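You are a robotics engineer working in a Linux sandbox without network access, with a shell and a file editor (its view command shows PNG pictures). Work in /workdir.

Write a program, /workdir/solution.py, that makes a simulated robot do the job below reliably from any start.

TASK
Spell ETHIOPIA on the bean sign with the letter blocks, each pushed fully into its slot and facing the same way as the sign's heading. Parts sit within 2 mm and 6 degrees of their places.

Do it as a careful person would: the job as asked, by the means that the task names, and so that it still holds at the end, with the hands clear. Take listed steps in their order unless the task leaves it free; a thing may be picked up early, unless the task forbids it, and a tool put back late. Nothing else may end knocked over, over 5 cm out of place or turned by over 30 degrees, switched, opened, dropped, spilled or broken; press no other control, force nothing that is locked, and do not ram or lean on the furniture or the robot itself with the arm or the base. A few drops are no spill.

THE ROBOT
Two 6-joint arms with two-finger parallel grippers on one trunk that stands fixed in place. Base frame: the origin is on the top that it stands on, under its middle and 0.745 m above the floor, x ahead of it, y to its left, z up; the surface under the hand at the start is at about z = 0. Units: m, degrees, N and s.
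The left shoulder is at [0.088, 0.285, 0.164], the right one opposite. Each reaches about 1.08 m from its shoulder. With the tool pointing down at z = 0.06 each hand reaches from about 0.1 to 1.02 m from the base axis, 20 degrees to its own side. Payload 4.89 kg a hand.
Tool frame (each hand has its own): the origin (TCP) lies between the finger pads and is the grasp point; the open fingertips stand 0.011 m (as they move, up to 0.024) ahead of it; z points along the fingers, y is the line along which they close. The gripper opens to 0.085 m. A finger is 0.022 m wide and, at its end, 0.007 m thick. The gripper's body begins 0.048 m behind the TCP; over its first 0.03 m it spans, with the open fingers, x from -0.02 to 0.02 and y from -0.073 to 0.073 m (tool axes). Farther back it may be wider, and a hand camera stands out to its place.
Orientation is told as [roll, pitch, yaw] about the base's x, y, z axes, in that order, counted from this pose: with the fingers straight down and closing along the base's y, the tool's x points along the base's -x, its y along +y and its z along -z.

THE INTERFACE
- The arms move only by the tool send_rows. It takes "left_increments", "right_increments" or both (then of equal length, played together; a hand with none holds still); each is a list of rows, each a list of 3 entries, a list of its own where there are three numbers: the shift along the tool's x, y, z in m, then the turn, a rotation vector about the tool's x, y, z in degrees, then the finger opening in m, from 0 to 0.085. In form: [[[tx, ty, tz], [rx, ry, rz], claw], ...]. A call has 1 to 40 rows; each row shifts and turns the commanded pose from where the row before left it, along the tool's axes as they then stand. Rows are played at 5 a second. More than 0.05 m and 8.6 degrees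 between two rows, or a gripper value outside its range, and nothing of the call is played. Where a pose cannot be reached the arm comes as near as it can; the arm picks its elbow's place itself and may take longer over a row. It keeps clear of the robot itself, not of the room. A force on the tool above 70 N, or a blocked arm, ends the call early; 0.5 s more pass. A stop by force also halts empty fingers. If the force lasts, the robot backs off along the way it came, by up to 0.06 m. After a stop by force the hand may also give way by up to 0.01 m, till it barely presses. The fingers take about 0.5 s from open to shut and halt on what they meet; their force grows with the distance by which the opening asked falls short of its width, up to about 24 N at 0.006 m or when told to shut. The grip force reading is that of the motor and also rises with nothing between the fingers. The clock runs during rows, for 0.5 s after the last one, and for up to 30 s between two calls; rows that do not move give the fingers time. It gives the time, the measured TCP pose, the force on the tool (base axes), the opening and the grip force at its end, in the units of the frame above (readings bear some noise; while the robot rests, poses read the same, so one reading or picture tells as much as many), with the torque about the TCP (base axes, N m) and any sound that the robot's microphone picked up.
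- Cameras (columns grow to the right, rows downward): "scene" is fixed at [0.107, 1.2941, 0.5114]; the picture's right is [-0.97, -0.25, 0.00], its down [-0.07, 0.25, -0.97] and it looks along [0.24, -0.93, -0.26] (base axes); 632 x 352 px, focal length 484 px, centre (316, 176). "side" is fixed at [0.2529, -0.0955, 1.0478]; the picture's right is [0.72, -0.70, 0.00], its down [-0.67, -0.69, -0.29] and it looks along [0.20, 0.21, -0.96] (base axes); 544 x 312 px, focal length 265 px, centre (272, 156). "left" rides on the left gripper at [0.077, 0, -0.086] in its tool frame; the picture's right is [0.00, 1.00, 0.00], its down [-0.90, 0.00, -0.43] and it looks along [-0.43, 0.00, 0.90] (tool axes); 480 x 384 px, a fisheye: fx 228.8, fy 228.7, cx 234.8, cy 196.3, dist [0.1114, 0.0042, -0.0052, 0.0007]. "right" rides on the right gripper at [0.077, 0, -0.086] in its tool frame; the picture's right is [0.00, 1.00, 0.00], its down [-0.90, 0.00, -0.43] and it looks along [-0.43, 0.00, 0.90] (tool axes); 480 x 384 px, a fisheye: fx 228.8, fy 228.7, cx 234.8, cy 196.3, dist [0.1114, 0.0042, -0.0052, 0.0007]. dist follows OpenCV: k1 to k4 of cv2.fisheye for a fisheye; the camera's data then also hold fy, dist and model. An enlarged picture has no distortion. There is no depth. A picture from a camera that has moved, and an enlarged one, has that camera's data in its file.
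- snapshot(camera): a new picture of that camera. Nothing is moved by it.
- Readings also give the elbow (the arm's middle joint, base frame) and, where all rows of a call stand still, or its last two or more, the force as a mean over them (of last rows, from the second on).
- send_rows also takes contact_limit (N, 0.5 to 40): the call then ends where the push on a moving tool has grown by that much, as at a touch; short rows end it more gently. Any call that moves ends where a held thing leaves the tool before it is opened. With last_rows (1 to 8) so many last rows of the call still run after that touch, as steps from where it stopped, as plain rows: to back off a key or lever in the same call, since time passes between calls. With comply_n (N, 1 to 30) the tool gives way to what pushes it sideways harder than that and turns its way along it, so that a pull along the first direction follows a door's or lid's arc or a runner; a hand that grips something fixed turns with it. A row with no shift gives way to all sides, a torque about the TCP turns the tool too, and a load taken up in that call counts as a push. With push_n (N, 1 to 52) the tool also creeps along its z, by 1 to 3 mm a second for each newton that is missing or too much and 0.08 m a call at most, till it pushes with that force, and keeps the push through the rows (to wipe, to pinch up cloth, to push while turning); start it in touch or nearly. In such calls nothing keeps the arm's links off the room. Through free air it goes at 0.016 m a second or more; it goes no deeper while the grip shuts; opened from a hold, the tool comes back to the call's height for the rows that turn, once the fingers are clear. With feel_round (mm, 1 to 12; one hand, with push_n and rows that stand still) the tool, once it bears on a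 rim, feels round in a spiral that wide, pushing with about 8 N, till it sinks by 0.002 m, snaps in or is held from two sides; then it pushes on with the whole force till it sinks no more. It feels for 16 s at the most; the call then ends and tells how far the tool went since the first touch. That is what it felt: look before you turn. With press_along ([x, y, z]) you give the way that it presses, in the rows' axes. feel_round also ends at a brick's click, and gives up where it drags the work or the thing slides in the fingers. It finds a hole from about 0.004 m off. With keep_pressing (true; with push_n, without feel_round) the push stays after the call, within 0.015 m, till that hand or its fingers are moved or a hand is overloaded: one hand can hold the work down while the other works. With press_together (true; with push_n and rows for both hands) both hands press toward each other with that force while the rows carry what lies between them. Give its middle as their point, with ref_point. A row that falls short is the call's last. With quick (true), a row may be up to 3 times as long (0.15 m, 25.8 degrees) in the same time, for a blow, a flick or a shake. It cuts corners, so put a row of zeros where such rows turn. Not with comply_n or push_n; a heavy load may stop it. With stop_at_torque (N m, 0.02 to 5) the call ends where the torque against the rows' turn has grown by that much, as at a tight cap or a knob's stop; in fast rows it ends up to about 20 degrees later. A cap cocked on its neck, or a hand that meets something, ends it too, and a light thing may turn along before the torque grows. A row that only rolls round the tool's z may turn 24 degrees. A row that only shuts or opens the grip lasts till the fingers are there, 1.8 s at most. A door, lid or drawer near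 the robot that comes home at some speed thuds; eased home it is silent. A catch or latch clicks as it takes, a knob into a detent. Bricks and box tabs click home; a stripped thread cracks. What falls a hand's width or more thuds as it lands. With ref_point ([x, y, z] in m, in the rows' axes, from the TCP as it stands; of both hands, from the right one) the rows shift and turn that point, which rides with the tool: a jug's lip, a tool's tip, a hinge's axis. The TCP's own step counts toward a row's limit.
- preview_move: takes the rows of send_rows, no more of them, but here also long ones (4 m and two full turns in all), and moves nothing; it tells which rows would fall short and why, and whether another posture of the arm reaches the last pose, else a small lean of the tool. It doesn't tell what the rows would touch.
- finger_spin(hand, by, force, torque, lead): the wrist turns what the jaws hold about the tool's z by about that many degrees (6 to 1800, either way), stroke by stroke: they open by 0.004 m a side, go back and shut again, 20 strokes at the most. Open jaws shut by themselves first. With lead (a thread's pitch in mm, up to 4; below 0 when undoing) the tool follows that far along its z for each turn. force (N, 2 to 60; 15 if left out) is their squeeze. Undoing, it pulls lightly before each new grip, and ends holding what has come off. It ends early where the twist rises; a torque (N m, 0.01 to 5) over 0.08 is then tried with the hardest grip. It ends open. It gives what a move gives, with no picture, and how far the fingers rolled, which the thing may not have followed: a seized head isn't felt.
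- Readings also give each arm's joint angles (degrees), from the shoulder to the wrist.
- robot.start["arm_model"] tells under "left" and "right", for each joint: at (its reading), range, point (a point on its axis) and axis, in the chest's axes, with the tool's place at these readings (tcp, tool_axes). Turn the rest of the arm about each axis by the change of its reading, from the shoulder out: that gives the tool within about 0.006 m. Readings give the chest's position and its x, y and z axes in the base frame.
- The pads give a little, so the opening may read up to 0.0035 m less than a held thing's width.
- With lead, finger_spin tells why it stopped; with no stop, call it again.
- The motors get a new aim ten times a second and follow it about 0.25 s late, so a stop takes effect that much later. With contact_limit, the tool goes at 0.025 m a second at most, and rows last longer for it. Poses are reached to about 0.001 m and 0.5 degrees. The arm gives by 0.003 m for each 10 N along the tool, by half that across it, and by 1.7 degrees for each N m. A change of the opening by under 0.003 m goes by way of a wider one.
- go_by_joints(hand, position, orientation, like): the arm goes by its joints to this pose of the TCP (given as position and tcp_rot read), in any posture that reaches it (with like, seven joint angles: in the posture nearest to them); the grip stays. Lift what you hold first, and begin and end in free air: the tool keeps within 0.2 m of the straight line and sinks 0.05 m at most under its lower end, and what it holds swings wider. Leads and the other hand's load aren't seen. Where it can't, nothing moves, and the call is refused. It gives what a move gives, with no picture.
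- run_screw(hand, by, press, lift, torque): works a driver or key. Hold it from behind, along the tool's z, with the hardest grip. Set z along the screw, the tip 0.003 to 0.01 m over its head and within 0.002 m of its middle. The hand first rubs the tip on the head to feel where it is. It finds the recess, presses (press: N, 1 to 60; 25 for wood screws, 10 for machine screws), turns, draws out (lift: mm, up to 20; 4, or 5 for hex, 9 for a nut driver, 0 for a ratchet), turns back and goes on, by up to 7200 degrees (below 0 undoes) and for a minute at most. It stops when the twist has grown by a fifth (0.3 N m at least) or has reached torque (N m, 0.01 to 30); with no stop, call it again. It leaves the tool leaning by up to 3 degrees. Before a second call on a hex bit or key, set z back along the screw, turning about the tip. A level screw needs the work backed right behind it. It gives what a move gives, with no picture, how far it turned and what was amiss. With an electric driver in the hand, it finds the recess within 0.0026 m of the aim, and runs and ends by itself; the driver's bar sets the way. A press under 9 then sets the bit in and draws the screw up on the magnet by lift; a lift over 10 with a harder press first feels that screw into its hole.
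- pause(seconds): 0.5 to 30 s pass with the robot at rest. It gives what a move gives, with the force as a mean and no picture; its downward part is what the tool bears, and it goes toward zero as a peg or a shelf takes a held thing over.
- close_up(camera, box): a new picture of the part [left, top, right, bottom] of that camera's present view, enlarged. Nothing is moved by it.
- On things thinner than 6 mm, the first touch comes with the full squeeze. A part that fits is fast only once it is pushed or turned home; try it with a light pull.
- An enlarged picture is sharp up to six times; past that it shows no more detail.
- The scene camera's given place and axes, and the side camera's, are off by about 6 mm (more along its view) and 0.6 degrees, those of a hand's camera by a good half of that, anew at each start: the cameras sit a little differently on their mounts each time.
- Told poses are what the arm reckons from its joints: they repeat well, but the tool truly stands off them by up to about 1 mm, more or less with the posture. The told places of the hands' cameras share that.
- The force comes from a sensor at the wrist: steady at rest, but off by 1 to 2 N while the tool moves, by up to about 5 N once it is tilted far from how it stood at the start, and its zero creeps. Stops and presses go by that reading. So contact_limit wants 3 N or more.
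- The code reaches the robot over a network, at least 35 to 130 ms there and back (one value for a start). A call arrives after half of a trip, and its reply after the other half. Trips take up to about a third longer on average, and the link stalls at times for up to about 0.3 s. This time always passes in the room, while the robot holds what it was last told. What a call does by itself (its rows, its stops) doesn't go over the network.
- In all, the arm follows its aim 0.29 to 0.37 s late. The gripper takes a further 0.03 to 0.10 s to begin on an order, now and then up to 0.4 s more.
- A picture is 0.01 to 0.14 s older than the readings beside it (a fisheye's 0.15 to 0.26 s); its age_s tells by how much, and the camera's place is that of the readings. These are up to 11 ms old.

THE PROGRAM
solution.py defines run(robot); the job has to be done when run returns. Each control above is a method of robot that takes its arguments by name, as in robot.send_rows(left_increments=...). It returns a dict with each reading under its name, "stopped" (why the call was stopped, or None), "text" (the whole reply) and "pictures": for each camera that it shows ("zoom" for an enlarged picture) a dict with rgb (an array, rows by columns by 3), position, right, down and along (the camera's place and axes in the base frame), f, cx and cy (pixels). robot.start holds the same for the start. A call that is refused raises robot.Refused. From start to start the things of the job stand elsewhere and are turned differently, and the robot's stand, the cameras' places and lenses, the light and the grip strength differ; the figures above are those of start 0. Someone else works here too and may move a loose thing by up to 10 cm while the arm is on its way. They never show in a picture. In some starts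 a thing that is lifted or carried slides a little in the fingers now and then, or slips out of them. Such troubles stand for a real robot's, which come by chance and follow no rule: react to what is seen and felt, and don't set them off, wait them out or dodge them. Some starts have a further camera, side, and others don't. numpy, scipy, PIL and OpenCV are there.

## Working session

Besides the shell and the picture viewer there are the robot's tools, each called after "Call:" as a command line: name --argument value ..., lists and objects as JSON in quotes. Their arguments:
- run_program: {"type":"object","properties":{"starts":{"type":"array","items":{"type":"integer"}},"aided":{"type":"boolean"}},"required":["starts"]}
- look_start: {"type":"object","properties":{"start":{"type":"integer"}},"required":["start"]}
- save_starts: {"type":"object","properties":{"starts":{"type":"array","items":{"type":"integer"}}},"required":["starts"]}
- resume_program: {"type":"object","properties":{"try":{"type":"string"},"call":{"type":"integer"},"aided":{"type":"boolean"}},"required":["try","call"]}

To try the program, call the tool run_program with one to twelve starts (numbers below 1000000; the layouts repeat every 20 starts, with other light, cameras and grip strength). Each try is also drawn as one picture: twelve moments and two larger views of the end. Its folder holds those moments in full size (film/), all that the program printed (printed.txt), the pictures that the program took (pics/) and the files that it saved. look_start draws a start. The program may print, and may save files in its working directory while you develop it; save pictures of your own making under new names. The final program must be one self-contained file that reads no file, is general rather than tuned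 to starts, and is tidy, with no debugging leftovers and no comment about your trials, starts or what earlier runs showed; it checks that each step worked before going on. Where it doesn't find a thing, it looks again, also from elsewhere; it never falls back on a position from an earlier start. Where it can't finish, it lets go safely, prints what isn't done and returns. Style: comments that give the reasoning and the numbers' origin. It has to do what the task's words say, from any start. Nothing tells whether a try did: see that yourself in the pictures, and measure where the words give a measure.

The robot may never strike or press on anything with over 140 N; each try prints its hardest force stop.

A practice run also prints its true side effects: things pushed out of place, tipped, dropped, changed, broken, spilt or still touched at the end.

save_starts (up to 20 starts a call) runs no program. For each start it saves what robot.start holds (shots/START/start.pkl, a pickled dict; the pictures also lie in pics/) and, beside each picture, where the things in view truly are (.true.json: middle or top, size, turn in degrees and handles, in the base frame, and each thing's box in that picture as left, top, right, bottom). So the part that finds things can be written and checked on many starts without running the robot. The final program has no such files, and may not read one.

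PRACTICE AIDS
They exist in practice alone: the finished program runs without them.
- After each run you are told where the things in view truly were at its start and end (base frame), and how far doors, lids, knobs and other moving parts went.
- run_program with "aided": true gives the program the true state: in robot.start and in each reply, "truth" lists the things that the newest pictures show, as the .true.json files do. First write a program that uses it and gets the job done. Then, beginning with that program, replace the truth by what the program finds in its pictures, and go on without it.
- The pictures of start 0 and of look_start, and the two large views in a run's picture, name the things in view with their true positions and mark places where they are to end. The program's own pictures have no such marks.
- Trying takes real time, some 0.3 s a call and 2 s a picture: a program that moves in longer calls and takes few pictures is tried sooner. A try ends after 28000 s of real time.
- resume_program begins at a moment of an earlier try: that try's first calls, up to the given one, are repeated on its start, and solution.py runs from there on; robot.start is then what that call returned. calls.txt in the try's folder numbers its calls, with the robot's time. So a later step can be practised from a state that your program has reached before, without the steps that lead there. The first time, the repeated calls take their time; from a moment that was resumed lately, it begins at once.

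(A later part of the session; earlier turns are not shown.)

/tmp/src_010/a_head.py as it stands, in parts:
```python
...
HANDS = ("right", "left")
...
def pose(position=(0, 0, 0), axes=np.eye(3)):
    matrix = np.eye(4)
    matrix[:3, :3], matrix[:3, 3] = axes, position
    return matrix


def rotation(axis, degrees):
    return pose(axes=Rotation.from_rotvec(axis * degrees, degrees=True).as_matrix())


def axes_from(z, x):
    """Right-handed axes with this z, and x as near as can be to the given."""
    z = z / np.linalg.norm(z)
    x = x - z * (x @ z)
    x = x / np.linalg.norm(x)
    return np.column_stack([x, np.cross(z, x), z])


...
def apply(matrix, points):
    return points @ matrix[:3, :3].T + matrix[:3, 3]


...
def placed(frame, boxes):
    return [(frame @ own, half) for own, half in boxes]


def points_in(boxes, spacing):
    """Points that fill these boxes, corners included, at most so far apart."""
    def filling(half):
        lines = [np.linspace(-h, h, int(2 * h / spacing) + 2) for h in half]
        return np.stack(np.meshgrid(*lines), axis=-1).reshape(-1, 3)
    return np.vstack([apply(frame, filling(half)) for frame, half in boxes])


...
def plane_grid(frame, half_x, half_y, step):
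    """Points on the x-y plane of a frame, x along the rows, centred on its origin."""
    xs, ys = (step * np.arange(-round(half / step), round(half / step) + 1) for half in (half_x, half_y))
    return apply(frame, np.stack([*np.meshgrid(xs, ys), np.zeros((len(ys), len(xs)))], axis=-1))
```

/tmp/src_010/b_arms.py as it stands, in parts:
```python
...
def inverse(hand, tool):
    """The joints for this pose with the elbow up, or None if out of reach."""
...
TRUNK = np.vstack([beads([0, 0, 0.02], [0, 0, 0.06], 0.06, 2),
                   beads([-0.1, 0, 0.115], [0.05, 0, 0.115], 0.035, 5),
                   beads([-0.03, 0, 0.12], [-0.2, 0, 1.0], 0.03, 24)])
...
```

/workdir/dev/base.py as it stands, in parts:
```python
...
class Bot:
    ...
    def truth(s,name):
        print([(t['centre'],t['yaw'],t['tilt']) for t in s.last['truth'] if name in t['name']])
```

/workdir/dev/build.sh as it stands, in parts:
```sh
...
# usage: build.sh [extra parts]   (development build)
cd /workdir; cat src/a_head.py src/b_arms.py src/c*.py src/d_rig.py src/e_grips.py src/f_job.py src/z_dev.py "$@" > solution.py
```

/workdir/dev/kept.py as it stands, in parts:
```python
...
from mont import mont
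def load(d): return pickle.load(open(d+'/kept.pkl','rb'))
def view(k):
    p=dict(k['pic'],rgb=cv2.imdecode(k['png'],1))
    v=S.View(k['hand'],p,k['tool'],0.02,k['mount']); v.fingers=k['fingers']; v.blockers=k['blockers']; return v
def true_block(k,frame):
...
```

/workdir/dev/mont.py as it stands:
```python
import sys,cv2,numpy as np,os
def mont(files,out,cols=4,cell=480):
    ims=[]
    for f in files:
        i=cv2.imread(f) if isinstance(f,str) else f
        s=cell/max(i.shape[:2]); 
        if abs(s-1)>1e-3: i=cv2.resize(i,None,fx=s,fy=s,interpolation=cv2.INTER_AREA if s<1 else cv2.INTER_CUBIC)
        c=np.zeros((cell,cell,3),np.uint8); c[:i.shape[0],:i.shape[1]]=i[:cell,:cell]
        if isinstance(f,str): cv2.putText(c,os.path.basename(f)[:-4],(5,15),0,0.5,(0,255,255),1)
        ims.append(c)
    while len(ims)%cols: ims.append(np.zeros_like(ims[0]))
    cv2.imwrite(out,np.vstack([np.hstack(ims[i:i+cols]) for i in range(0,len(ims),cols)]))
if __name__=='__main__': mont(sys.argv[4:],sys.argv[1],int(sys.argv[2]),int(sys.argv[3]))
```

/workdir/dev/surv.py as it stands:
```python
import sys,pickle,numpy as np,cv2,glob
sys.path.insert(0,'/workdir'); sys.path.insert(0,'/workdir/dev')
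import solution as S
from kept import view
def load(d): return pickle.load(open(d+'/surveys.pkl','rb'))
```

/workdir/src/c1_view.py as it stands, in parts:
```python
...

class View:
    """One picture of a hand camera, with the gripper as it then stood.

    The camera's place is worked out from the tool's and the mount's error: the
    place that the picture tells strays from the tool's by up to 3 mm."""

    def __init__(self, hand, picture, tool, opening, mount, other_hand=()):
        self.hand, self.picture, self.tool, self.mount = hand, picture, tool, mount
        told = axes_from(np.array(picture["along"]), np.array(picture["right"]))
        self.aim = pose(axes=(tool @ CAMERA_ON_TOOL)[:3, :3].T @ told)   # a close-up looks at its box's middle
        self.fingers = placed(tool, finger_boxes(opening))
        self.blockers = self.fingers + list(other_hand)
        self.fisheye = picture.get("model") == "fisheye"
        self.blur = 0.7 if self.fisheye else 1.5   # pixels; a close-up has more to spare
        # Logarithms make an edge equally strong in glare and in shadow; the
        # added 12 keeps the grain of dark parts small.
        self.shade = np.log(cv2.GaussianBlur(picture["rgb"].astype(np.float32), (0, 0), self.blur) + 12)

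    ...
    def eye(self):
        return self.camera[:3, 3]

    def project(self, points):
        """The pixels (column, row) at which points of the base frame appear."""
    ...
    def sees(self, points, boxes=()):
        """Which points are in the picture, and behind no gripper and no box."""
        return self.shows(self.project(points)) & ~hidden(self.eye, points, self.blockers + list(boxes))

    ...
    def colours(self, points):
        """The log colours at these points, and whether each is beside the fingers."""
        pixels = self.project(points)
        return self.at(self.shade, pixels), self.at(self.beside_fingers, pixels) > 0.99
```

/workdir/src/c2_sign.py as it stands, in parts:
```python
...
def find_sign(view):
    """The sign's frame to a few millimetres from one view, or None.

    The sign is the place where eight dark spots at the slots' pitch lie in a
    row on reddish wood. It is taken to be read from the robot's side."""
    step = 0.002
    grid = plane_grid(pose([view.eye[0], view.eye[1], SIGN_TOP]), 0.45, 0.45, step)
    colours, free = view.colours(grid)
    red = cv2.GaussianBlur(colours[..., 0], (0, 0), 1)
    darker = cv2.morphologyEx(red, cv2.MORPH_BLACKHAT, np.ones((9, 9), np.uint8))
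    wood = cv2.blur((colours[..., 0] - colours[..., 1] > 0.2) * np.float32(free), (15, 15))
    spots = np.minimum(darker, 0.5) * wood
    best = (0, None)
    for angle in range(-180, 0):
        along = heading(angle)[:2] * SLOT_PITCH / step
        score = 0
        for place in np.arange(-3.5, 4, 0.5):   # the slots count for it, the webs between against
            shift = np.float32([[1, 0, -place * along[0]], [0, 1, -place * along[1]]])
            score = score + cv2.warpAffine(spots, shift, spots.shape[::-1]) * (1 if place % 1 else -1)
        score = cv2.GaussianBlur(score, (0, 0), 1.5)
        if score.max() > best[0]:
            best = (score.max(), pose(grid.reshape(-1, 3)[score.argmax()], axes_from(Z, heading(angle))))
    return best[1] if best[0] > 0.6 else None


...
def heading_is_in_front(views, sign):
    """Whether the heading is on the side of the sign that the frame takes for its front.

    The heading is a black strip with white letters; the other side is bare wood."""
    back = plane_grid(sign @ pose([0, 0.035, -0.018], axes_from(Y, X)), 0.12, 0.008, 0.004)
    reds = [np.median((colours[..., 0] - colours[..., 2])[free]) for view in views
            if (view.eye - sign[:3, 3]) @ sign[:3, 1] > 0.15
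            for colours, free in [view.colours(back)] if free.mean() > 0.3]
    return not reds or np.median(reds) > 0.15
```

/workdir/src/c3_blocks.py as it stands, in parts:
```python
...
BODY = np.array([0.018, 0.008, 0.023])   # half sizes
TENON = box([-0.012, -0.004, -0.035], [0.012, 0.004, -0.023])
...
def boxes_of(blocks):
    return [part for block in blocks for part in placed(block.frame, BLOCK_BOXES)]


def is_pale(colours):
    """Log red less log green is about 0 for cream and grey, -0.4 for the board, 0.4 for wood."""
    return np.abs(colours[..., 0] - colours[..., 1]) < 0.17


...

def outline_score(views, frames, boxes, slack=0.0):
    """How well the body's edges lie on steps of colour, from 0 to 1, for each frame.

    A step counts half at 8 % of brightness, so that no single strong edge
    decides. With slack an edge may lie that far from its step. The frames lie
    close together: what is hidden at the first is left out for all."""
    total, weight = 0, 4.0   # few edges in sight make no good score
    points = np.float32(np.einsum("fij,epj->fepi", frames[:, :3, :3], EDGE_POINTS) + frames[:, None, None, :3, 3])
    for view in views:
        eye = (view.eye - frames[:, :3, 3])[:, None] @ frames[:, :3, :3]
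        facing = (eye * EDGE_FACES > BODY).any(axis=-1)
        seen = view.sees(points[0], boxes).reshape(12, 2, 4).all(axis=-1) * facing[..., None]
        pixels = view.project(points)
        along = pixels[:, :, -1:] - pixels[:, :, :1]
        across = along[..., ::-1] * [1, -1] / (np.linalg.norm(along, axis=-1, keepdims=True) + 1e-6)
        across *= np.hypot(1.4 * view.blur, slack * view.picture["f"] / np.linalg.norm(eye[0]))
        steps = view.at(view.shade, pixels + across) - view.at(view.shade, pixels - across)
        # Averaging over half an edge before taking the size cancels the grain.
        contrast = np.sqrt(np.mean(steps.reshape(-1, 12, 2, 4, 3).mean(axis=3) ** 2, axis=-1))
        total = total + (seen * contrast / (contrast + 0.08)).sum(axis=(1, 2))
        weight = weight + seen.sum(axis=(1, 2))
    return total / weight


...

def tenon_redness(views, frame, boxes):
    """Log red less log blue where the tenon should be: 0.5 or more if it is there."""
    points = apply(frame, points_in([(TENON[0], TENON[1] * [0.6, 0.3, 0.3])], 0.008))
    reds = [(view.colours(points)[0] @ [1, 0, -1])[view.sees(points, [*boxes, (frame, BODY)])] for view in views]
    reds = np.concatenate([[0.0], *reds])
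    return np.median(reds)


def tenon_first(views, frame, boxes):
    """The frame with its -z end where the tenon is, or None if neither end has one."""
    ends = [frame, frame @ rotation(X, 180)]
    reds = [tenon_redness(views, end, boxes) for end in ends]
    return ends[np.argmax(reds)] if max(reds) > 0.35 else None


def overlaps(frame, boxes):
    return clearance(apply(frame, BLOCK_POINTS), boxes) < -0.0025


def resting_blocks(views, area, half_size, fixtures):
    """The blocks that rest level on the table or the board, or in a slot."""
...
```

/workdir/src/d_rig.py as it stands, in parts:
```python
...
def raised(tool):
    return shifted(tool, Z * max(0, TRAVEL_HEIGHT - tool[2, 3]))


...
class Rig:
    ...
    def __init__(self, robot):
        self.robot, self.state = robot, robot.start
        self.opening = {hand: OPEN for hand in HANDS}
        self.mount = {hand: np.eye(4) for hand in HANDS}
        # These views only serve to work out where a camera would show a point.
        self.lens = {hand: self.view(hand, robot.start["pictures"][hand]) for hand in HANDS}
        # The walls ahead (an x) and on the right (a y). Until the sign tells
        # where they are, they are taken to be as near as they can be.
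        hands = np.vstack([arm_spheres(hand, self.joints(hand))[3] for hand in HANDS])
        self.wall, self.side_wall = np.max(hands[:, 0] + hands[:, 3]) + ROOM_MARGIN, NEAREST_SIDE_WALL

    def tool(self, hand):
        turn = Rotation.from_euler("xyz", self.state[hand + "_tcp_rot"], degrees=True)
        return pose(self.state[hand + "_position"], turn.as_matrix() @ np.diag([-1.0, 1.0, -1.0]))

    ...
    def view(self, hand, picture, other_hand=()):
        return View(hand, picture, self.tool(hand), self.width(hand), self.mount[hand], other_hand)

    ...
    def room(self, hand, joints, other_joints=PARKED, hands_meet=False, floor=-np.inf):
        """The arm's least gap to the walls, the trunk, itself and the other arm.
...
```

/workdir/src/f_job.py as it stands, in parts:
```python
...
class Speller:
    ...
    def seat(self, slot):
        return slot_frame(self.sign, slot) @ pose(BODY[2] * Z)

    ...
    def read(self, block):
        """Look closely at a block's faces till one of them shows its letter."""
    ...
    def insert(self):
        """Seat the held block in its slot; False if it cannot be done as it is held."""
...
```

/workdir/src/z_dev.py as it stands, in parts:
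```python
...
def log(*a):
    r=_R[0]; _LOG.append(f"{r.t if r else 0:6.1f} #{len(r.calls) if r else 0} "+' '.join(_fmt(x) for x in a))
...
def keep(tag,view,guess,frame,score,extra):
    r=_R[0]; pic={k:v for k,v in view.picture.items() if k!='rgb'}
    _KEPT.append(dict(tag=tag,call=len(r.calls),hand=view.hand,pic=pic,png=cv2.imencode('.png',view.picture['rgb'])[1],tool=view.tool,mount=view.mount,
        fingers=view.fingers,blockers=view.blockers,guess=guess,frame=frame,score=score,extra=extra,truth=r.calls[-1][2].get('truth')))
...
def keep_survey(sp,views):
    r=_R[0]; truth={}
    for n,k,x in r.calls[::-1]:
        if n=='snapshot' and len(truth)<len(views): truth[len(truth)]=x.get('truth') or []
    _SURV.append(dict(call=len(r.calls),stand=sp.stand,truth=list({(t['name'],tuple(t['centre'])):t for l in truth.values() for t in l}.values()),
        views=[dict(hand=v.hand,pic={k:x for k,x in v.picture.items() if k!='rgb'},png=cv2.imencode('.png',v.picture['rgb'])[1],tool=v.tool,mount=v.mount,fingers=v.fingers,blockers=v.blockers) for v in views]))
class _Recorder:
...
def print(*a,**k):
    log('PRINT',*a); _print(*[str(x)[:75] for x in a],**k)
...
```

```bash
cd /workdir && cat > /tmp/t_wb2.py <<'EOF'
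import sys; sys.path.insert(0,'/workdir/dev')
from surv import *
from PIL import Image
np.set_printoptions(precision=2,suppress=True,linewidth=150)
def tint(im):
    im=im.astype(float); px=im[(im.min(-1)>50)&(im.max(-1)<245)]
    return np.median(px/px[:,1:2],0)
A={k:[] for k in ('cream','tenon','wood','board','table','signback')}
for d in sorted(glob.glob('/workdir/runs/011_*')):
    s=load(d)[0]
    T={h:tint(np.array(Image.open(d+f'/pics/000_{h}.png').convert('RGB'))) for h in S.HANDS}
    vs=[]
    for k in s['views']:
        v=view(k); v.shade=np.log(cv2.GaussianBlur(np.float32(v.picture['rgb']/T[v.hand]),(0,0),v.blur)+12); vs.append(v)
    fx=S.placed(s['stand'],S.FIXTURES)
    bl=S.resting_blocks(vs,S.apply(s['stand'],0.1*S.Y),(0.24,0.48),fx); bx=S.boxes_of(bl)
    def samp(name,pts,boxes):
        for v in vs:
            if np.linalg.norm(v.eye-pts.mean(0))>0.35 and name in('cream','tenon'): continue
            c,f=v.colours(pts); A[name].append(c[f&v.sees(pts,boxes)])
    for b in bl:
        for ax in range(3):
            for sg in (-1,1):
                if ax==1: p=np.array([[0.014,sg*0.008,0.019],[-0.014,sg*0.008,-0.019]])
                else: p=(sg*np.eye(3)[ax]*S.BODY)[None]
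                if ax==2 and sg<0: continue
                samp('cream',S.apply(b.frame,p*1.02),fx+bx)
        samp('tenon',S.apply(b.frame,np.array([[0,0.0041,-0.03],[0,-0.0041,-0.03],[0.0121,0,-0.03],[-0.0121,0,-0.03]])),fx+bx)
    samp('wood',S.plane_grid(s['stand']@S.pose([0,0.02,0]),0.16,0.005,0.005).reshape(-1,3),bx)
    samp('signback',S.plane_grid(s['stand']@S.pose([0,0.0352,-0.018],S.axes_from(S.Y,S.X)),0.12,0.008,0.004).reshape(-1,3),bx+fx)
    samp('board',S.plane_grid(s['stand']@S.pose([0,0.075,0.012-S.SIGN_TOP]),0.27,0.025,0.005).reshape(-1,3),bx+fx)
    samp('table',S.plane_grid(s['stand']@S.pose([0,0.26,-S.SIGN_TOP]),0.3,0.06,0.01).reshape(-1,3),bx+fx)
for k,v in A.items():
    c=np.vstack(v); q=[1,5,25,50,75,95,99]
    print(k,len(c),'R-G',np.percentile(c[:,0]-c[:,1],q),'R-B',np.percentile(c[:,0]-c[:,2],q),'G',np.exp(np.percentile(c[:,1],q)).round())
EOF
python /tmp/t_wb2.py
```

```text
cream 3064 R-G [-0.14 -0.1  -0.03 -0.01  0.01  0.03  0.04] R-B [-0.04 -0.02  0.02  0.06  0.09  0.13  0.15] G [ 56.  67.  95. 129. 163. 201. 218.]
tenon 210 R-G [-0.03  0.01  0.1   0.16  0.21  0.25  0.26] R-B [0.09 0.16 0.25 0.38 0.52 0.65 0.68] G [ 38.  43.  64.  88. 110. 135. 167.]
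wood 12374 R-G [0.16 0.18 0.22 0.26 0.29 0.32 0.33] R-B [0.26 0.3  0.4  0.49 0.58 0.66 0.69] G [ 57.  63.  75.  84.  96. 119. 134.]
board 79750 R-G [-0.37 -0.35 -0.32 -0.3  -0.27 -0.21 -0.11] R-B [-0.16 -0.15 -0.14 -0.12 -0.1  -0.05  0.04] G [ 43.  53.  72.  87. 101. 122. 134.]
table 54260 R-G [-0.05 -0.04 -0.01 -0.    0.01  0.02  0.03] R-B [-0.1  -0.07 -0.02  0.    0.02  0.05  0.07] G [ 72.  82. 100. 115. 136. 188. 213.]
signback 15451 R-G [0.03 0.06 0.1  0.14 0.18 0.22 0.24] R-B [0.2  0.23 0.3  0.36 0.43 0.51 0.54] G [33. 37. 45. 53. 61. 74. 85.]
```

```bash
cd /workdir && python - <<'EOF'
import re
def sub(f,a,b,n=1):
    s=open(f).read(); assert s.count(a)>=1,(f,a); open(f,'w').write(s.replace(a,b))
sub('src/c1_view.py','''class View:
    """One picture''','''def tint_of(rgb):
    """A camera's colour cast, from a picture that mostly shows the grey table."""
    lit = np.float32(rgb[(rgb.min(axis=-1) > 50) & (rgb.max(axis=-1) < 245)])   # not the gripper, not glare
    return np.median(lit / lit[:, 1:2], axis=0)


def is_pale(colours):
    """Log red less log green is -0.14 to 0.04 for cream, under -0.2 for the board, over 0.16 for wood."""
    return np.abs(colours[..., 0] - colours[..., 1] + 0.035) < 0.135


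def is_brown(colours):
    """Log red less log blue is under 0.15 for cream, and 0.25 to 0.7 for wood."""
    return colours[..., 0] - colours[..., 2] > 0.2


class View:
    """One picture''')
sub('src/c1_view.py','def __init__(self, hand, picture, tool, opening, mount, other_hand=()):','def __init__(self, hand, picture, tool, opening, mount, tint, other_hand=()):')
sub('src/c1_view.py','picture["rgb"].astype(np.float32), (0, 0)','np.float32(picture["rgb"] / tint), (0, 0)')
sub('src/c1_view.py','''        self.hand, self.picture, self.tool, self.mount = hand, picture, tool, mount
''','''        self.hand, self.picture, self.tool, self.mount = hand, picture, tool, mount
        self.tint = tint  #DEV
''')
s=open('src/c3_blocks.py').read()
a=s.index('def is_pale'); b=s.index('def outline_score'); s=s[:a]+s[b:]
a=s.index('def tenon_redness'); b=s.index('def overlaps')
s=s[:a]+'''def tenon_redness(views, frame, boxes):
    """Log red less log blue where the tenon should be: 0.25 or more if it is there."""
    points = apply(frame, points_in([(TENON[0], TENON[1] * [0.6, 0.3, 0.3])], 0.008))
    reds = [(view.colours(points)[0] @ [1, 0, -1])[view.sees(points, [*boxes, (frame, BODY)])] for view in views]
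    reds = np.concatenate([[0.0], *reds])
    return np.median(reds)


def tenon_first(views, frame, boxes):
    """The frame with its -z end where the tenon is, or None if neither end has one."""
    ends = [frame, frame @ rotation(X, 180)]
    reds = [tenon_redness(views, end, boxes) for end in ends]
    return ends[np.argmax(reds)] if max(reds) > 0.2 else None


'''+s[b:]
open('src/c3_blocks.py','w').write(s)
sub('src/c2_sign.py','colours[..., 0] - colours[..., 1] > 0.2)','colours[..., 0] - colours[..., 1] > 0.12)')
sub('src/c2_sign.py','''    reds = [np.median((colours[..., 0] - colours[..., 2])[free]) for view in views
            if (view.eye - sign[:3, 3]) @ sign[:3, 1] > 0.15
            for colours, free in [view.colours(back)] if free.mean() > 0.3]
    return not reds or np.median(reds) > 0.15''','''    wood = [is_brown(colours[free]).mean() for view in views if (view.eye - sign[:3, 3]) @ sign[:3, 1] > 0.15
            for colours, free in [view.colours(back)] if free.mean() > 0.3]
    return not wood or np.mean(wood) > 0.3''')
sub('src/d_rig.py','''        # These views only serve''','''        self.tint = {hand: tint_of(robot.start["pictures"][hand]["rgb"]) for hand in HANDS}
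        # These views only serve''')
sub('src/d_rig.py','self.mount[hand], other_hand)','self.mount[hand], self.tint[hand], other_hand)')
sub('src/z_dev.py','tool=view.tool,mount=view.mount,','tool=view.tool,mount=view.mount,tint=view.tint,')
sub('src/z_dev.py','tool=v.tool,mount=v.mount,','tool=v.tool,mount=v.mount,tint=v.tint,')
sub('dev/kept.py',"v=S.View(k['hand'],p,k['tool'],0.02,k['mount']);","v=S.View(k['hand'],p,k['tool'],0.02,k['mount'],k['tint']);")
sub('dev/kept.py',"def load(d): return pickle.load(open(d+'/kept.pkl','rb'))","""def tints(d): return {h:S.tint_of(cv2.imread(d+f'/pics/000_{h}.png')[...,::-1]) for h in S.HANDS}
def load(d):
    K=pickle.load(open(d+'/kept.pkl','rb')); T=tints(d)
    for k in K: k.setdefault('tint',T[k['hand']])
    return K""")
sub('dev/surv.py',"def load(d): return pickle.load(open(d+'/surveys.pkl','rb'))","""from kept import tints
def load(d):
    K=pickle.load(open(d+'/surveys.pkl','rb')); T=tints(d)
    for s in K:
        for k in s['views']: k.setdefault('tint',T[k['hand']])
    return K""")
EOF
dev/build.sh; cat dev/t_held.py; python dev/t_held.py 'runs/011_*' | tail -20
cat > /tmp/t_reach.py <<'EOF'
import sys,pickle; sys.path.insert(0,'/workdir/dev'); sys.path.insert(0,'/workdir')
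import numpy as np, solution as S
class F:
    start=pickle.load(open('/workdir/shots/8/start.pkl','rb'))
for sx,sy in [(0.125,-0.025),(0.125,0.025),(0.125,0.075),(0.125,0.125),(0.175,-0.025)]:
    sp=S.Speller(F); sp.sign=sp.stand=S.pose([sx,sy,S.SIGN_TOP],S.axes_from(S.Z,-S.Y)); rig=sp.rig; rig.wall=sx+0.46; rig.side_wall=min(S.NEAREST_SIDE_WALL,sy-0.66)
    print(sx,sy)
    for slot in range(8):
        o=[]
        for h in S.HANDS:
            for w in (0.016,0.036):
              for g in [g for g in S.GRIPS if g.way==0 and g.width==w and g.tool[2,2]<-0.99][:2]:
                t=sp.seat(slot)@g.tool; r=[]
                for op in (S.OPEN,S.SHUT):
                    rig.opening[h]=op
                    r.append(min(rig.room(h,S.inverse(h,x)) for x in (t,S.raised(t))))
                rig.opening[h]=S.OPEN
                o.append(f"{h[0]}{w*1000:.0f} {r[0]*1000:4.0f}/{r[1]*1000:4.0f}")
        print(slot,round(sp.seat(slot)[1,3],3),' '.join(o))
EOF
python /tmp/t_reach.py
```

```text
import sys,time; sys.path.insert(0,'/workdir/dev')
from kept import *
import collections
np.set_printoptions(precision=2,suppress=True,linewidth=200)
rows=collections.defaultdict(list); ims=[]
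for d in sorted(glob.glob(sys.argv[1])):
    for k in load(d):
        if k['tag']!='held': continue
        v=view(k); T=k['tool']; ih=np.linalg.inv(T)@k['guess']; t0=time.time()
        f=S.fit_held(v,ih); found,col=S.fit_held.last; rej=f is None; f=ih if rej else f; off=k.get('offset',0*S.Z)
        fr=S.shifted(T@f,-off); t,e=true_block(k,fr); _,eg=true_block(k,S.shifted(k['guess'],-off))
        tl=lambda F: np.degrees(np.arccos(np.clip(F[2,2],-1,1)))-t['tilt']
        tag=('top' if ih[2,2]<-0.8 else 'side')+'_%d'%(k['extra']*1000); et=T[:3,:3].T@e; egt=T[:3,:3].T@eg
        if abs(tl(k['guess']))<8: rows[tag].append([*et,tl(fr),np.sort(found)[-2],col,egt[0],egt[2],tl(k['guess'])])
        if np.linalg.norm(e)>2.8 or abs(tl(fr))>3.5 or np.sort(found)[-2]<0.3 or col<0.9:
            print(d[-7:],k['call'],tag,et.round(1),round(tl(fr)),found,round(col,2),'REJ' if rej else '','guess err',egt.round(1),round(tl(k['guess'])))
            if abs(tl(k['guess']))<8: im=draw(v,[(k['guess'],(0,0,255)),(T@f,(0,255,0))]); cv2.putText(im,f"{d[-7:]} {k['call']}",(5,15),0,0.6,(0,255,255),1); ims.append(im[:,120:360])
for t,r in rows.items():
    r=np.array(r); print(t,len(r),'median',np.median(r,0),'\n     std',r.std(0),'min',r[:,4:6].min(0))
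print(time.time()-t0)
if ims: cv2.imwrite('/tmp/m.png',np.hstack(ims[:7]))
start16 257 side_16 [0.4 0.1 0. ] -1 [0.56 0.73 0.46 0.48 0.72] 0.86  guess err [ 0.5  0.1 -0.1] 0
start16 259 side_16 [ 0.3 -0.   0. ] -1 [0.6  0.73 0.54 0.43 0.75] 0.86  guess err [ 0.5 -0.  -0. ] -1
top_16 61 median [ 0.32  0.12 -0.04  0.21  0.72  1.    0.21 -0.1   0.14] 
     std [0.37 0.41 0.44 0.57 0.12 0.   0.45 1.57 0.63] min [0.38 1.  ]
side_16 6 median [ 0.11  0.    0.03  0.57  0.71  0.93  0.51 -0.04  0.33] 
     std [0.2  0.52 0.59 0.86 0.06 0.06 0.32 0.48 0.63] min [0.58 0.86]
side_36 26 median [ 0.1   0.13 -0.02 -0.08  0.69  1.    0.11  0.1  -0.08] 
     std [0.52 0.36 0.71 0.64 0.07 0.   0.53 0.94 1.52] min [0.56 0.99]
top_36 1 median [-0.53  0.24  0.3   0.2   0.67  1.   -0.53  0.2   0.1 ] 
     std [0. 0. 0. 0. 0. 0. 0. 0. 0.] min [0.67 1.  ]
0.0810384750366211
0.125 -0.025
0 0.126 r16   47/  47 r16   60/  60 r36   54/  54 r36   54/  54 l16   70/  70 l16   60/  60 l36   54/  54 l36   54/  54
1 0.082 r16   30/  30 r16   30/  30 r36   26/  26 r36   26/  26 l16   30/  30 l16   30/  30 l36   26/  26 l36   26/  26
2 0.04 r16   -7/  -7 r16   -7/  -7 r36   15/  15 r36   15/  15 l16   -7/  -7 l16   -7/  -7 l36   15/  15 l36   15/  15
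3 -0.004 r16  -25/ -25 r16  -25/ -25 r36   16/  10 r36   16/  10 l16  -25/ -25 l16  -25/ -25 l36   16/  10 l36   16/  10
4 -0.046 r16   -2/  -2 r16   -2/  -2 r36   15/  15 r36   15/  15 l16   -2/  -2 l16   -2/  -2 l36   15/  15 l36   15/  15
5 -0.09 r16   36/  36 r16   36/  36 r36   30/  30 r36   30/  30 l16   36/  36 l16   36/  36 l36   30/  30 l36   30/  30
6 -0.132 r16   41/  41 r16   41/  41 r36   41/  41 r36   41/  41 l16   63/  63 l16   44/  44 l36   59/  59 l36   58/  58
7 -0.176 r16   23/  23 r16   23/  23 r36   23/  23 r36   23/  23 l16   30/  30 l16   30/  30 l36   37/  37 l36   18/  18
0.125 0.025
0 0.176 r16   30/  30 r16   30/  30 r36   37/  37 r36   18/  18 l16   69/  69 l16   84/  84 l36   91/  91 l36   68/  68
1 0.132 r16   44/  44 r16   63/  63 r36   59/  59 r36   58/  58 l16   77/  77 l16   63/  63 l36   59/  59 l36   59/  59
2 0.09 r16   36/  36 r16   36/  36 r36   30/  30 r36   30/  30 l16   36/  36 l16   36/  36 l36   30/  30 l36   30/  30
3 0.046 r16   -2/  -2 r16   -2/  -2 r36   15/  15 r36   15/  15 l16   -2/  -2 l16   -2/  -2 l36   15/  15 l36   15/  15
4 0.004 r16  -25/ -25 r16  -25/ -25 r36   16/  10 r36   16/  10 l16  -25/ -25 l16  -25/ -25 l36   16/  10 l36   16/  10
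5 -0.04 r16   -7/  -7 r16   -7/  -7 r36   15/  15 r36   15/  15 l16   -7/  -7 l16   -7/  -7 l36   15/  15 l36   15/  15
6 -0.082 r16   29/  29 r16   29/  29 r36   26/  26 r36   26/  26 l16   30/  30 l16   30/  30 l36   26/  26 l36   26/  26
7 -0.126 r16   -4/  -4 r16   -4/  -4 r36   -4/  -4 r36   -4/  -4 l16   60/  60 l16   47/  47 l36   54/  54 l36   54/  54
0.125 0.075
0 0.225 r16   -5/  -5 r16   -5/  -5 r36   20/  20 r36  -21/ -21 l16   24/  24 l16   24/  24 l36   40/  40 l36    1/   1
1 0.182 r16   25/  25 r16   25/  25 r36   34/  34 r36   12/  12 l16   63/  63 l16   80/  80 l36   84/  84 l36   59/  59
2 0.14 r16   41/  41 r16   61/  61 r36   56/  56 r36   51/  51 l16   84/  84 l16   65/  65 l36   65/  65 l36   65/  65
3 0.096 r16   43/  43 r16   43/  43 r36   34/  34 r36   34/  34 l16   43/  43 l16   43/  43 l36   34/  34 l36   34/  34
4 0.054 r16    4/   4 r16    4/   4 r36   16/  16 r36   16/  16 l16    4/   4 l16    4/   4 l36   16/  16 l36   16/  16
5 0.01 r16  -23/ -23 r16  -23/ -23 r36   15/  10 r36   15/  10 l16  -23/ -23 l16  -23/ -23 l36   15/  10 l36   15/  10
6 -0.032 r16  -12/ -12 r16  -12/ -12 r36   15/  15 r36   15/  15 l16  -12/ -12 l16  -12/ -12 l36   15/  15 l36   15/  15
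7 -0.076 r16  -15/ -15 r16  -15/ -15 r36  -15/ -15 r36  -15/ -15 l16   23/  23 l16   23/  23 l36   23/  23 l36   23/  23
0.125 0.125
0 0.275 r16  -20/ -20 r16  -20/ -20 r36    4/   4 r36  -43/ -43 l16 -inf/-inf l16 -inf/-inf l36 -inf/-inf l36 -inf/-inf
1 0.232 r16   -9/  -9 r16   -9/  -9 r36   17/  17 r36  -26/ -26 l16   14/  14 l16   14/  14 l36   32/  32 l36   -9/  -9
2 0.19 r16   19/  19 r16   19/  19 r36   32/  32 r36    6/   6 l16   57/  57 l16   71/  71 l36   77/  77 l36   50/  50
3 0.146 r16   39/  39 r16   45/  45 r36   45/  45 r36   45/  45 l16   87/  87 l16   68/  68 l36   70/  70 l36   70/  70
4 0.104 r16   45/  45 r16   45/  45 r36   38/  38 r36   38/  38 l16   49/  49 l16   49/  49 l36   38/  38 l36   38/  38
5 0.06 r16   10/  10 r16   10/  10 r36   18/  18 r36   18/  18 l16   10/  10 l16   10/  10 l36   18/  18 l36   18/  18
6 0.018 r16  -21/ -21 r16  -21/ -21 r36   15/  12 r36   15/  12 l16  -21/ -21 l16  -21/ -21 l36   15/  12 l36   15/  12
7 -0.025 r16  -19/ -19 r16  -19/ -19 r36  -19/ -19 r36  -19/ -19 l16  -17/ -17 l16  -17/ -17 l36   16/  14 l36   16/  14
0.175 -0.025
0 0.126 r16   90/  90 r16   92/  92 r36   91/  91 r36   81/  81 l16   86/  86 l16   92/  92 l36   91/  91 l36   91/  91
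1 0.082 r16   58/  58 r16   58/  58 r36   72/  72 r36   64/  64 l16   58/  58 l16   58/  58 l36   72/  72 l36   64/  64
2 0.04 r16   34/  34 r16   34/  34 r36   65/  63 r36   42/  42 l16   34/  34 l16   34/  34 l36   65/  63 l36   42/  42
3 -0.004 r16   25/  25 r16   25/  25 r36   65/  57 r36   34/  34 l16   25/  25 l16   25/  25 l36   65/  57 l36   34/  34
4 -0.046 r16   37/  37 r16   37/  37 r36   65/  65 r36   45/  45 l16   37/  37 l16   37/  37 l36   65/  65 l36   45/  45
5 -0.09 r16   63/  63 r16   63/  63 r36   74/  74 r36   68/  68 l16   63/  63 l16   63/  63 l36   74/  74 l36   68/  68
6 -0.132 r16   75/  75 r16   75/  75 r36   75/  75 r36   75/  75 l16   94/  94 l16   88/  88 l36   96/  96 l36   75/  75
7 -0.176 r16   66/  66 r16   66/  66 r36   66/  66 r36   66/  66 l16   65/  65 l16   65/  65 l36   83/  83 l36   42/  42
```

```bash
cd /workdir && python - <<'EOF'
import sys,pickle,json,glob; sys.path.insert(0,'dev'); sys.path.insert(0,'.')
import numpy as np, kin0
for n in range(20):
    t={x['name']:x for x in kin0.truth(n)}
    b=t.get('bean sign'); k=[x for x in kin0.truth(n) if 'letter k' in x['name']]
    print(n, b['centre'][:2] if b else (round(k[0]['centre'][0]-0.13,3),round(k[0]['centre'][1]-0.161,3)), end='; ')
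from surv import *
from mont import mont
s=load('runs/011_start8')[0]; ims=[]
for k in s['views'][:4]+s['views'][7:9]:
    v=view(k); im=cv2.resize(np.ascontiguousarray(v.picture['rgb'][...,::-1]),None,fx=1.5,fy=1.5,interpolation=cv2.INTER_CUBIC)
    im=np.uint8(255*(im/255)**0.6)
    for sp in S.TRUNK[:10]:
        c=v.project(sp[:3])*1.5; r=sp[3]/np.linalg.norm(sp[:3]-v.eye)*229*1.5
        cv2.circle(im,tuple(np.int32(c)),int(r),(0,0,255),1)
    ims.append(im)
mont(ims,'/tmp/m.png',3,640)
EOF
ls shots/8/pics
```

```text
0 (0.275, 0.025); 1 [0.275, -0.025]; 2 (0.225, 0.075); 3 (0.175, 0.075); 4 [0.175, 0.075]; 5 [0.175, 0.025]; 6 [0.275, 0.025]; 7 (0.225, 0.075); 8 (0.125, -0.025); 9 [0.275, 0.125]; 10 [0.275, 0.025]; 11 (0.275, 0.025); 12 [0.225, 0.125]; 13 [0.275, -0.025]; 14 [0.275, 0.075]; 15 [0.275, -0.025]; 16 [0.225, 0.125]; 17 (0.175, 0.025); 18 [0.225, 0.075]; 19 [0.275, 0.125]; 000_left.json
000_left.png
000_left.true.json
000_right.json
000_right.png
000_right.true.json
000_scene.json
000_scene.png
000_scene.true.json
000_side.json
000_side.png
000_side.true.json
```

View /tmp/m.png

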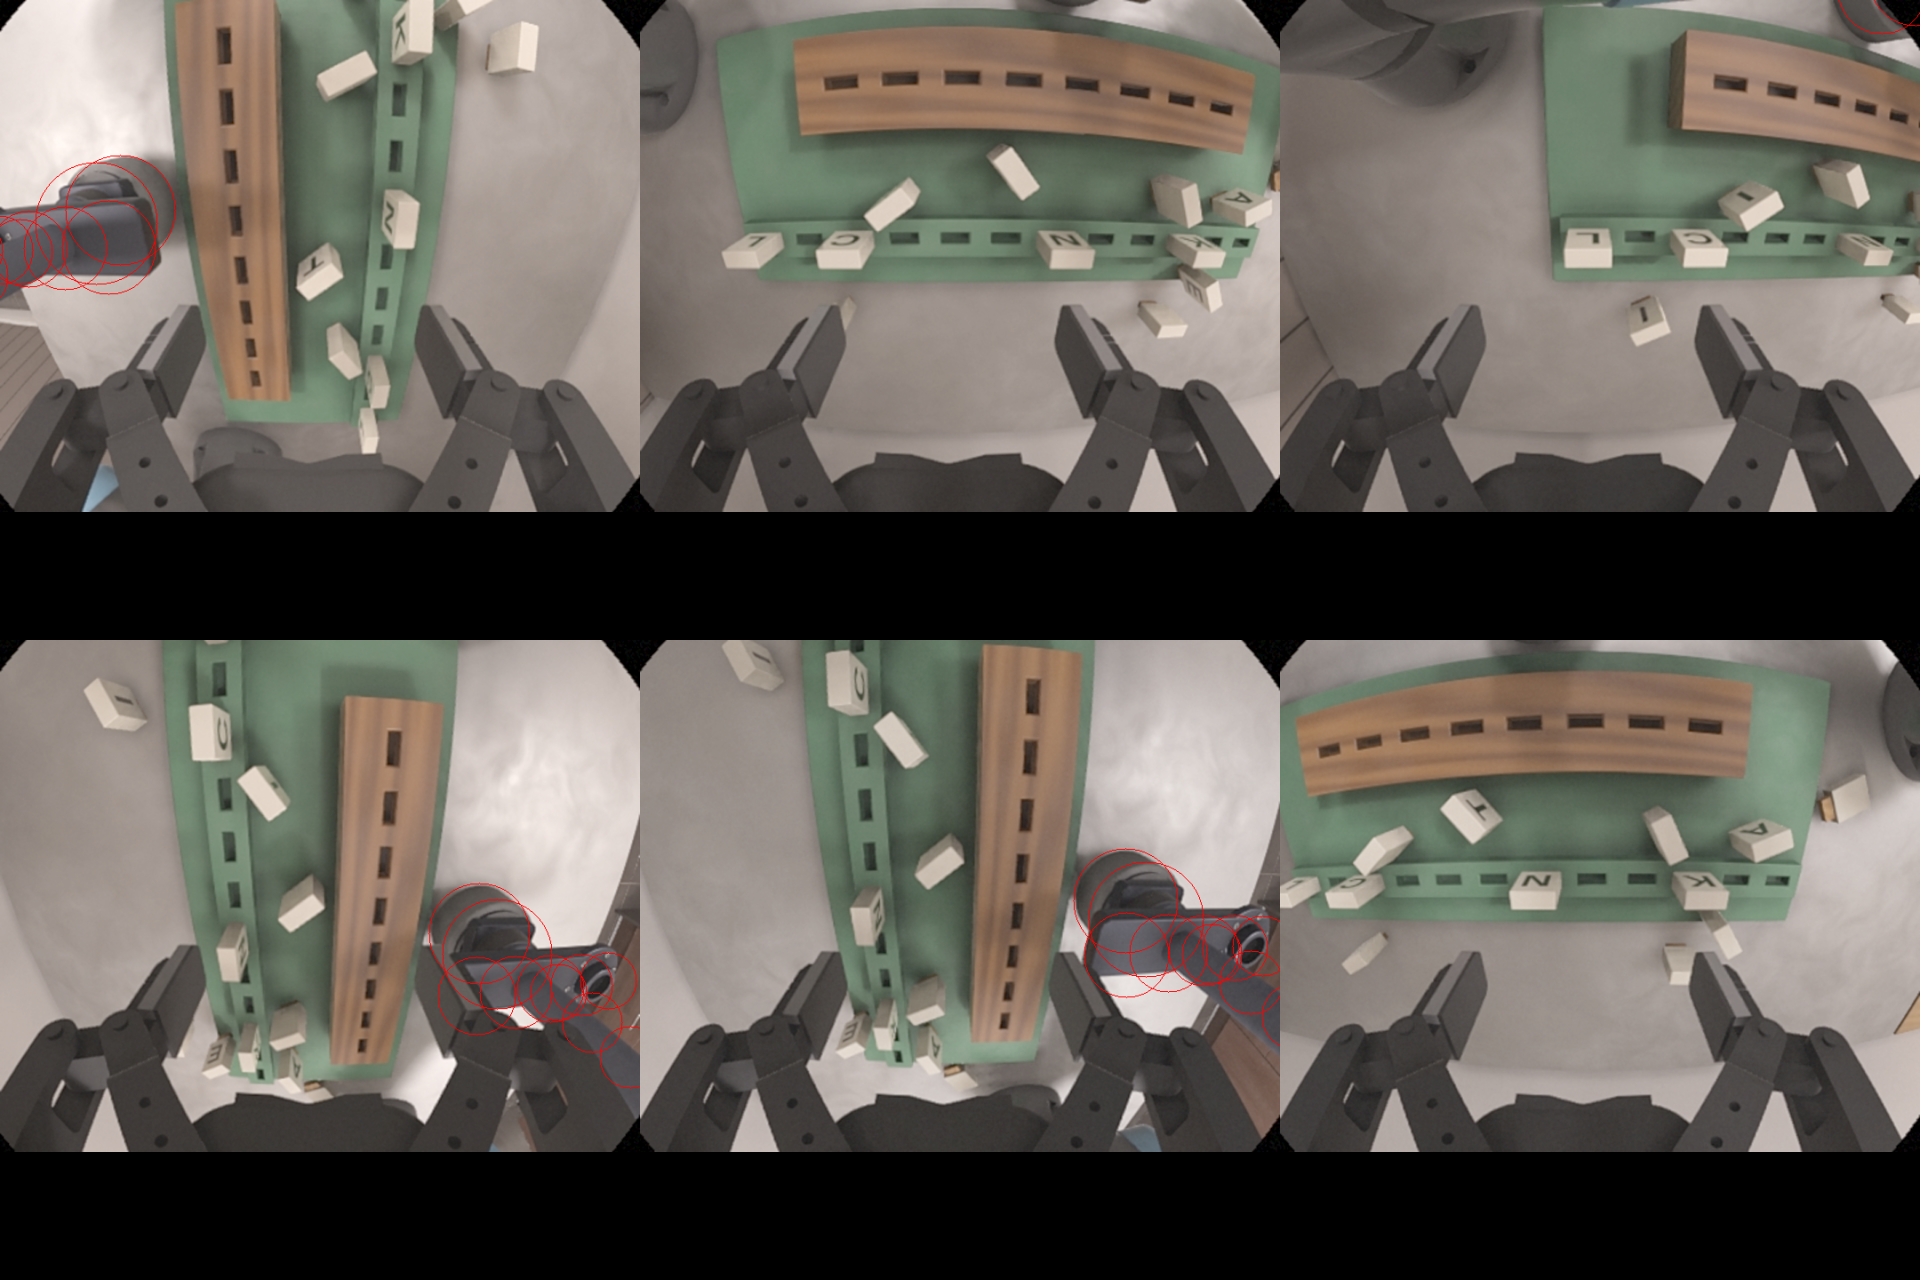

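```bash
cd /workdir && cat > /tmp/t_trunk.py <<'EOF'
import sys; sys.path.insert(0,'/workdir/dev')
from surv import *
from mont import mont
import itertools
B=eval(sys.argv[1])
ims=[]
for d,idx in (('runs/011_start8',(0,3,7,10)),('runs/011_start25',(0,7))):
  s=load(d)[0]
  for i in idx:
    v=view(s['views'][i]); k=5
    c=v.project(np.array([0.01,0,0.11])).astype(int)
    im=cv2.resize(np.ascontiguousarray(v.picture['rgb'][...,::-1]),None,fx=k,fy=k,interpolation=cv2.INTER_CUBIC); im=np.uint8(255*(im/255)**0.5)
    for lo,hi in B:
        C=np.array(list(itertools.product(*zip(lo,hi))))
        for a,b in itertools.combinations(C,2):
            if (a!=b).sum()==1:
                q=(v.project(np.linspace(a,b,10))+0.5)*k-0.5; cv2.polylines(im,[np.int32(q)],False,(0,0,255),1,cv2.LINE_AA)
    im=cv2.copyMakeBorder(im,320,320,320,320,0); ims.append(np.ascontiguousarray(im[c[1]*k:c[1]*k+640,c[0]*k:c[0]*k+640]))
mont(ims,'/tmp/m.png',3,640)
EOF
python /tmp/t_trunk.py '[([-0.1,-0.025,0.1],[0.065,0.025,0.125])]'; python - <<'EOF'
import cv2
im=cv2.imread('/workdir/shots/8/pics/000_scene.png'); cv2.imwrite('/tmp/s.png',cv2.resize(im,None,fx=2.5,fy=2.5,interpolation=cv2.INTER_CUBIC))
EOF
```

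```text
(no output)
```

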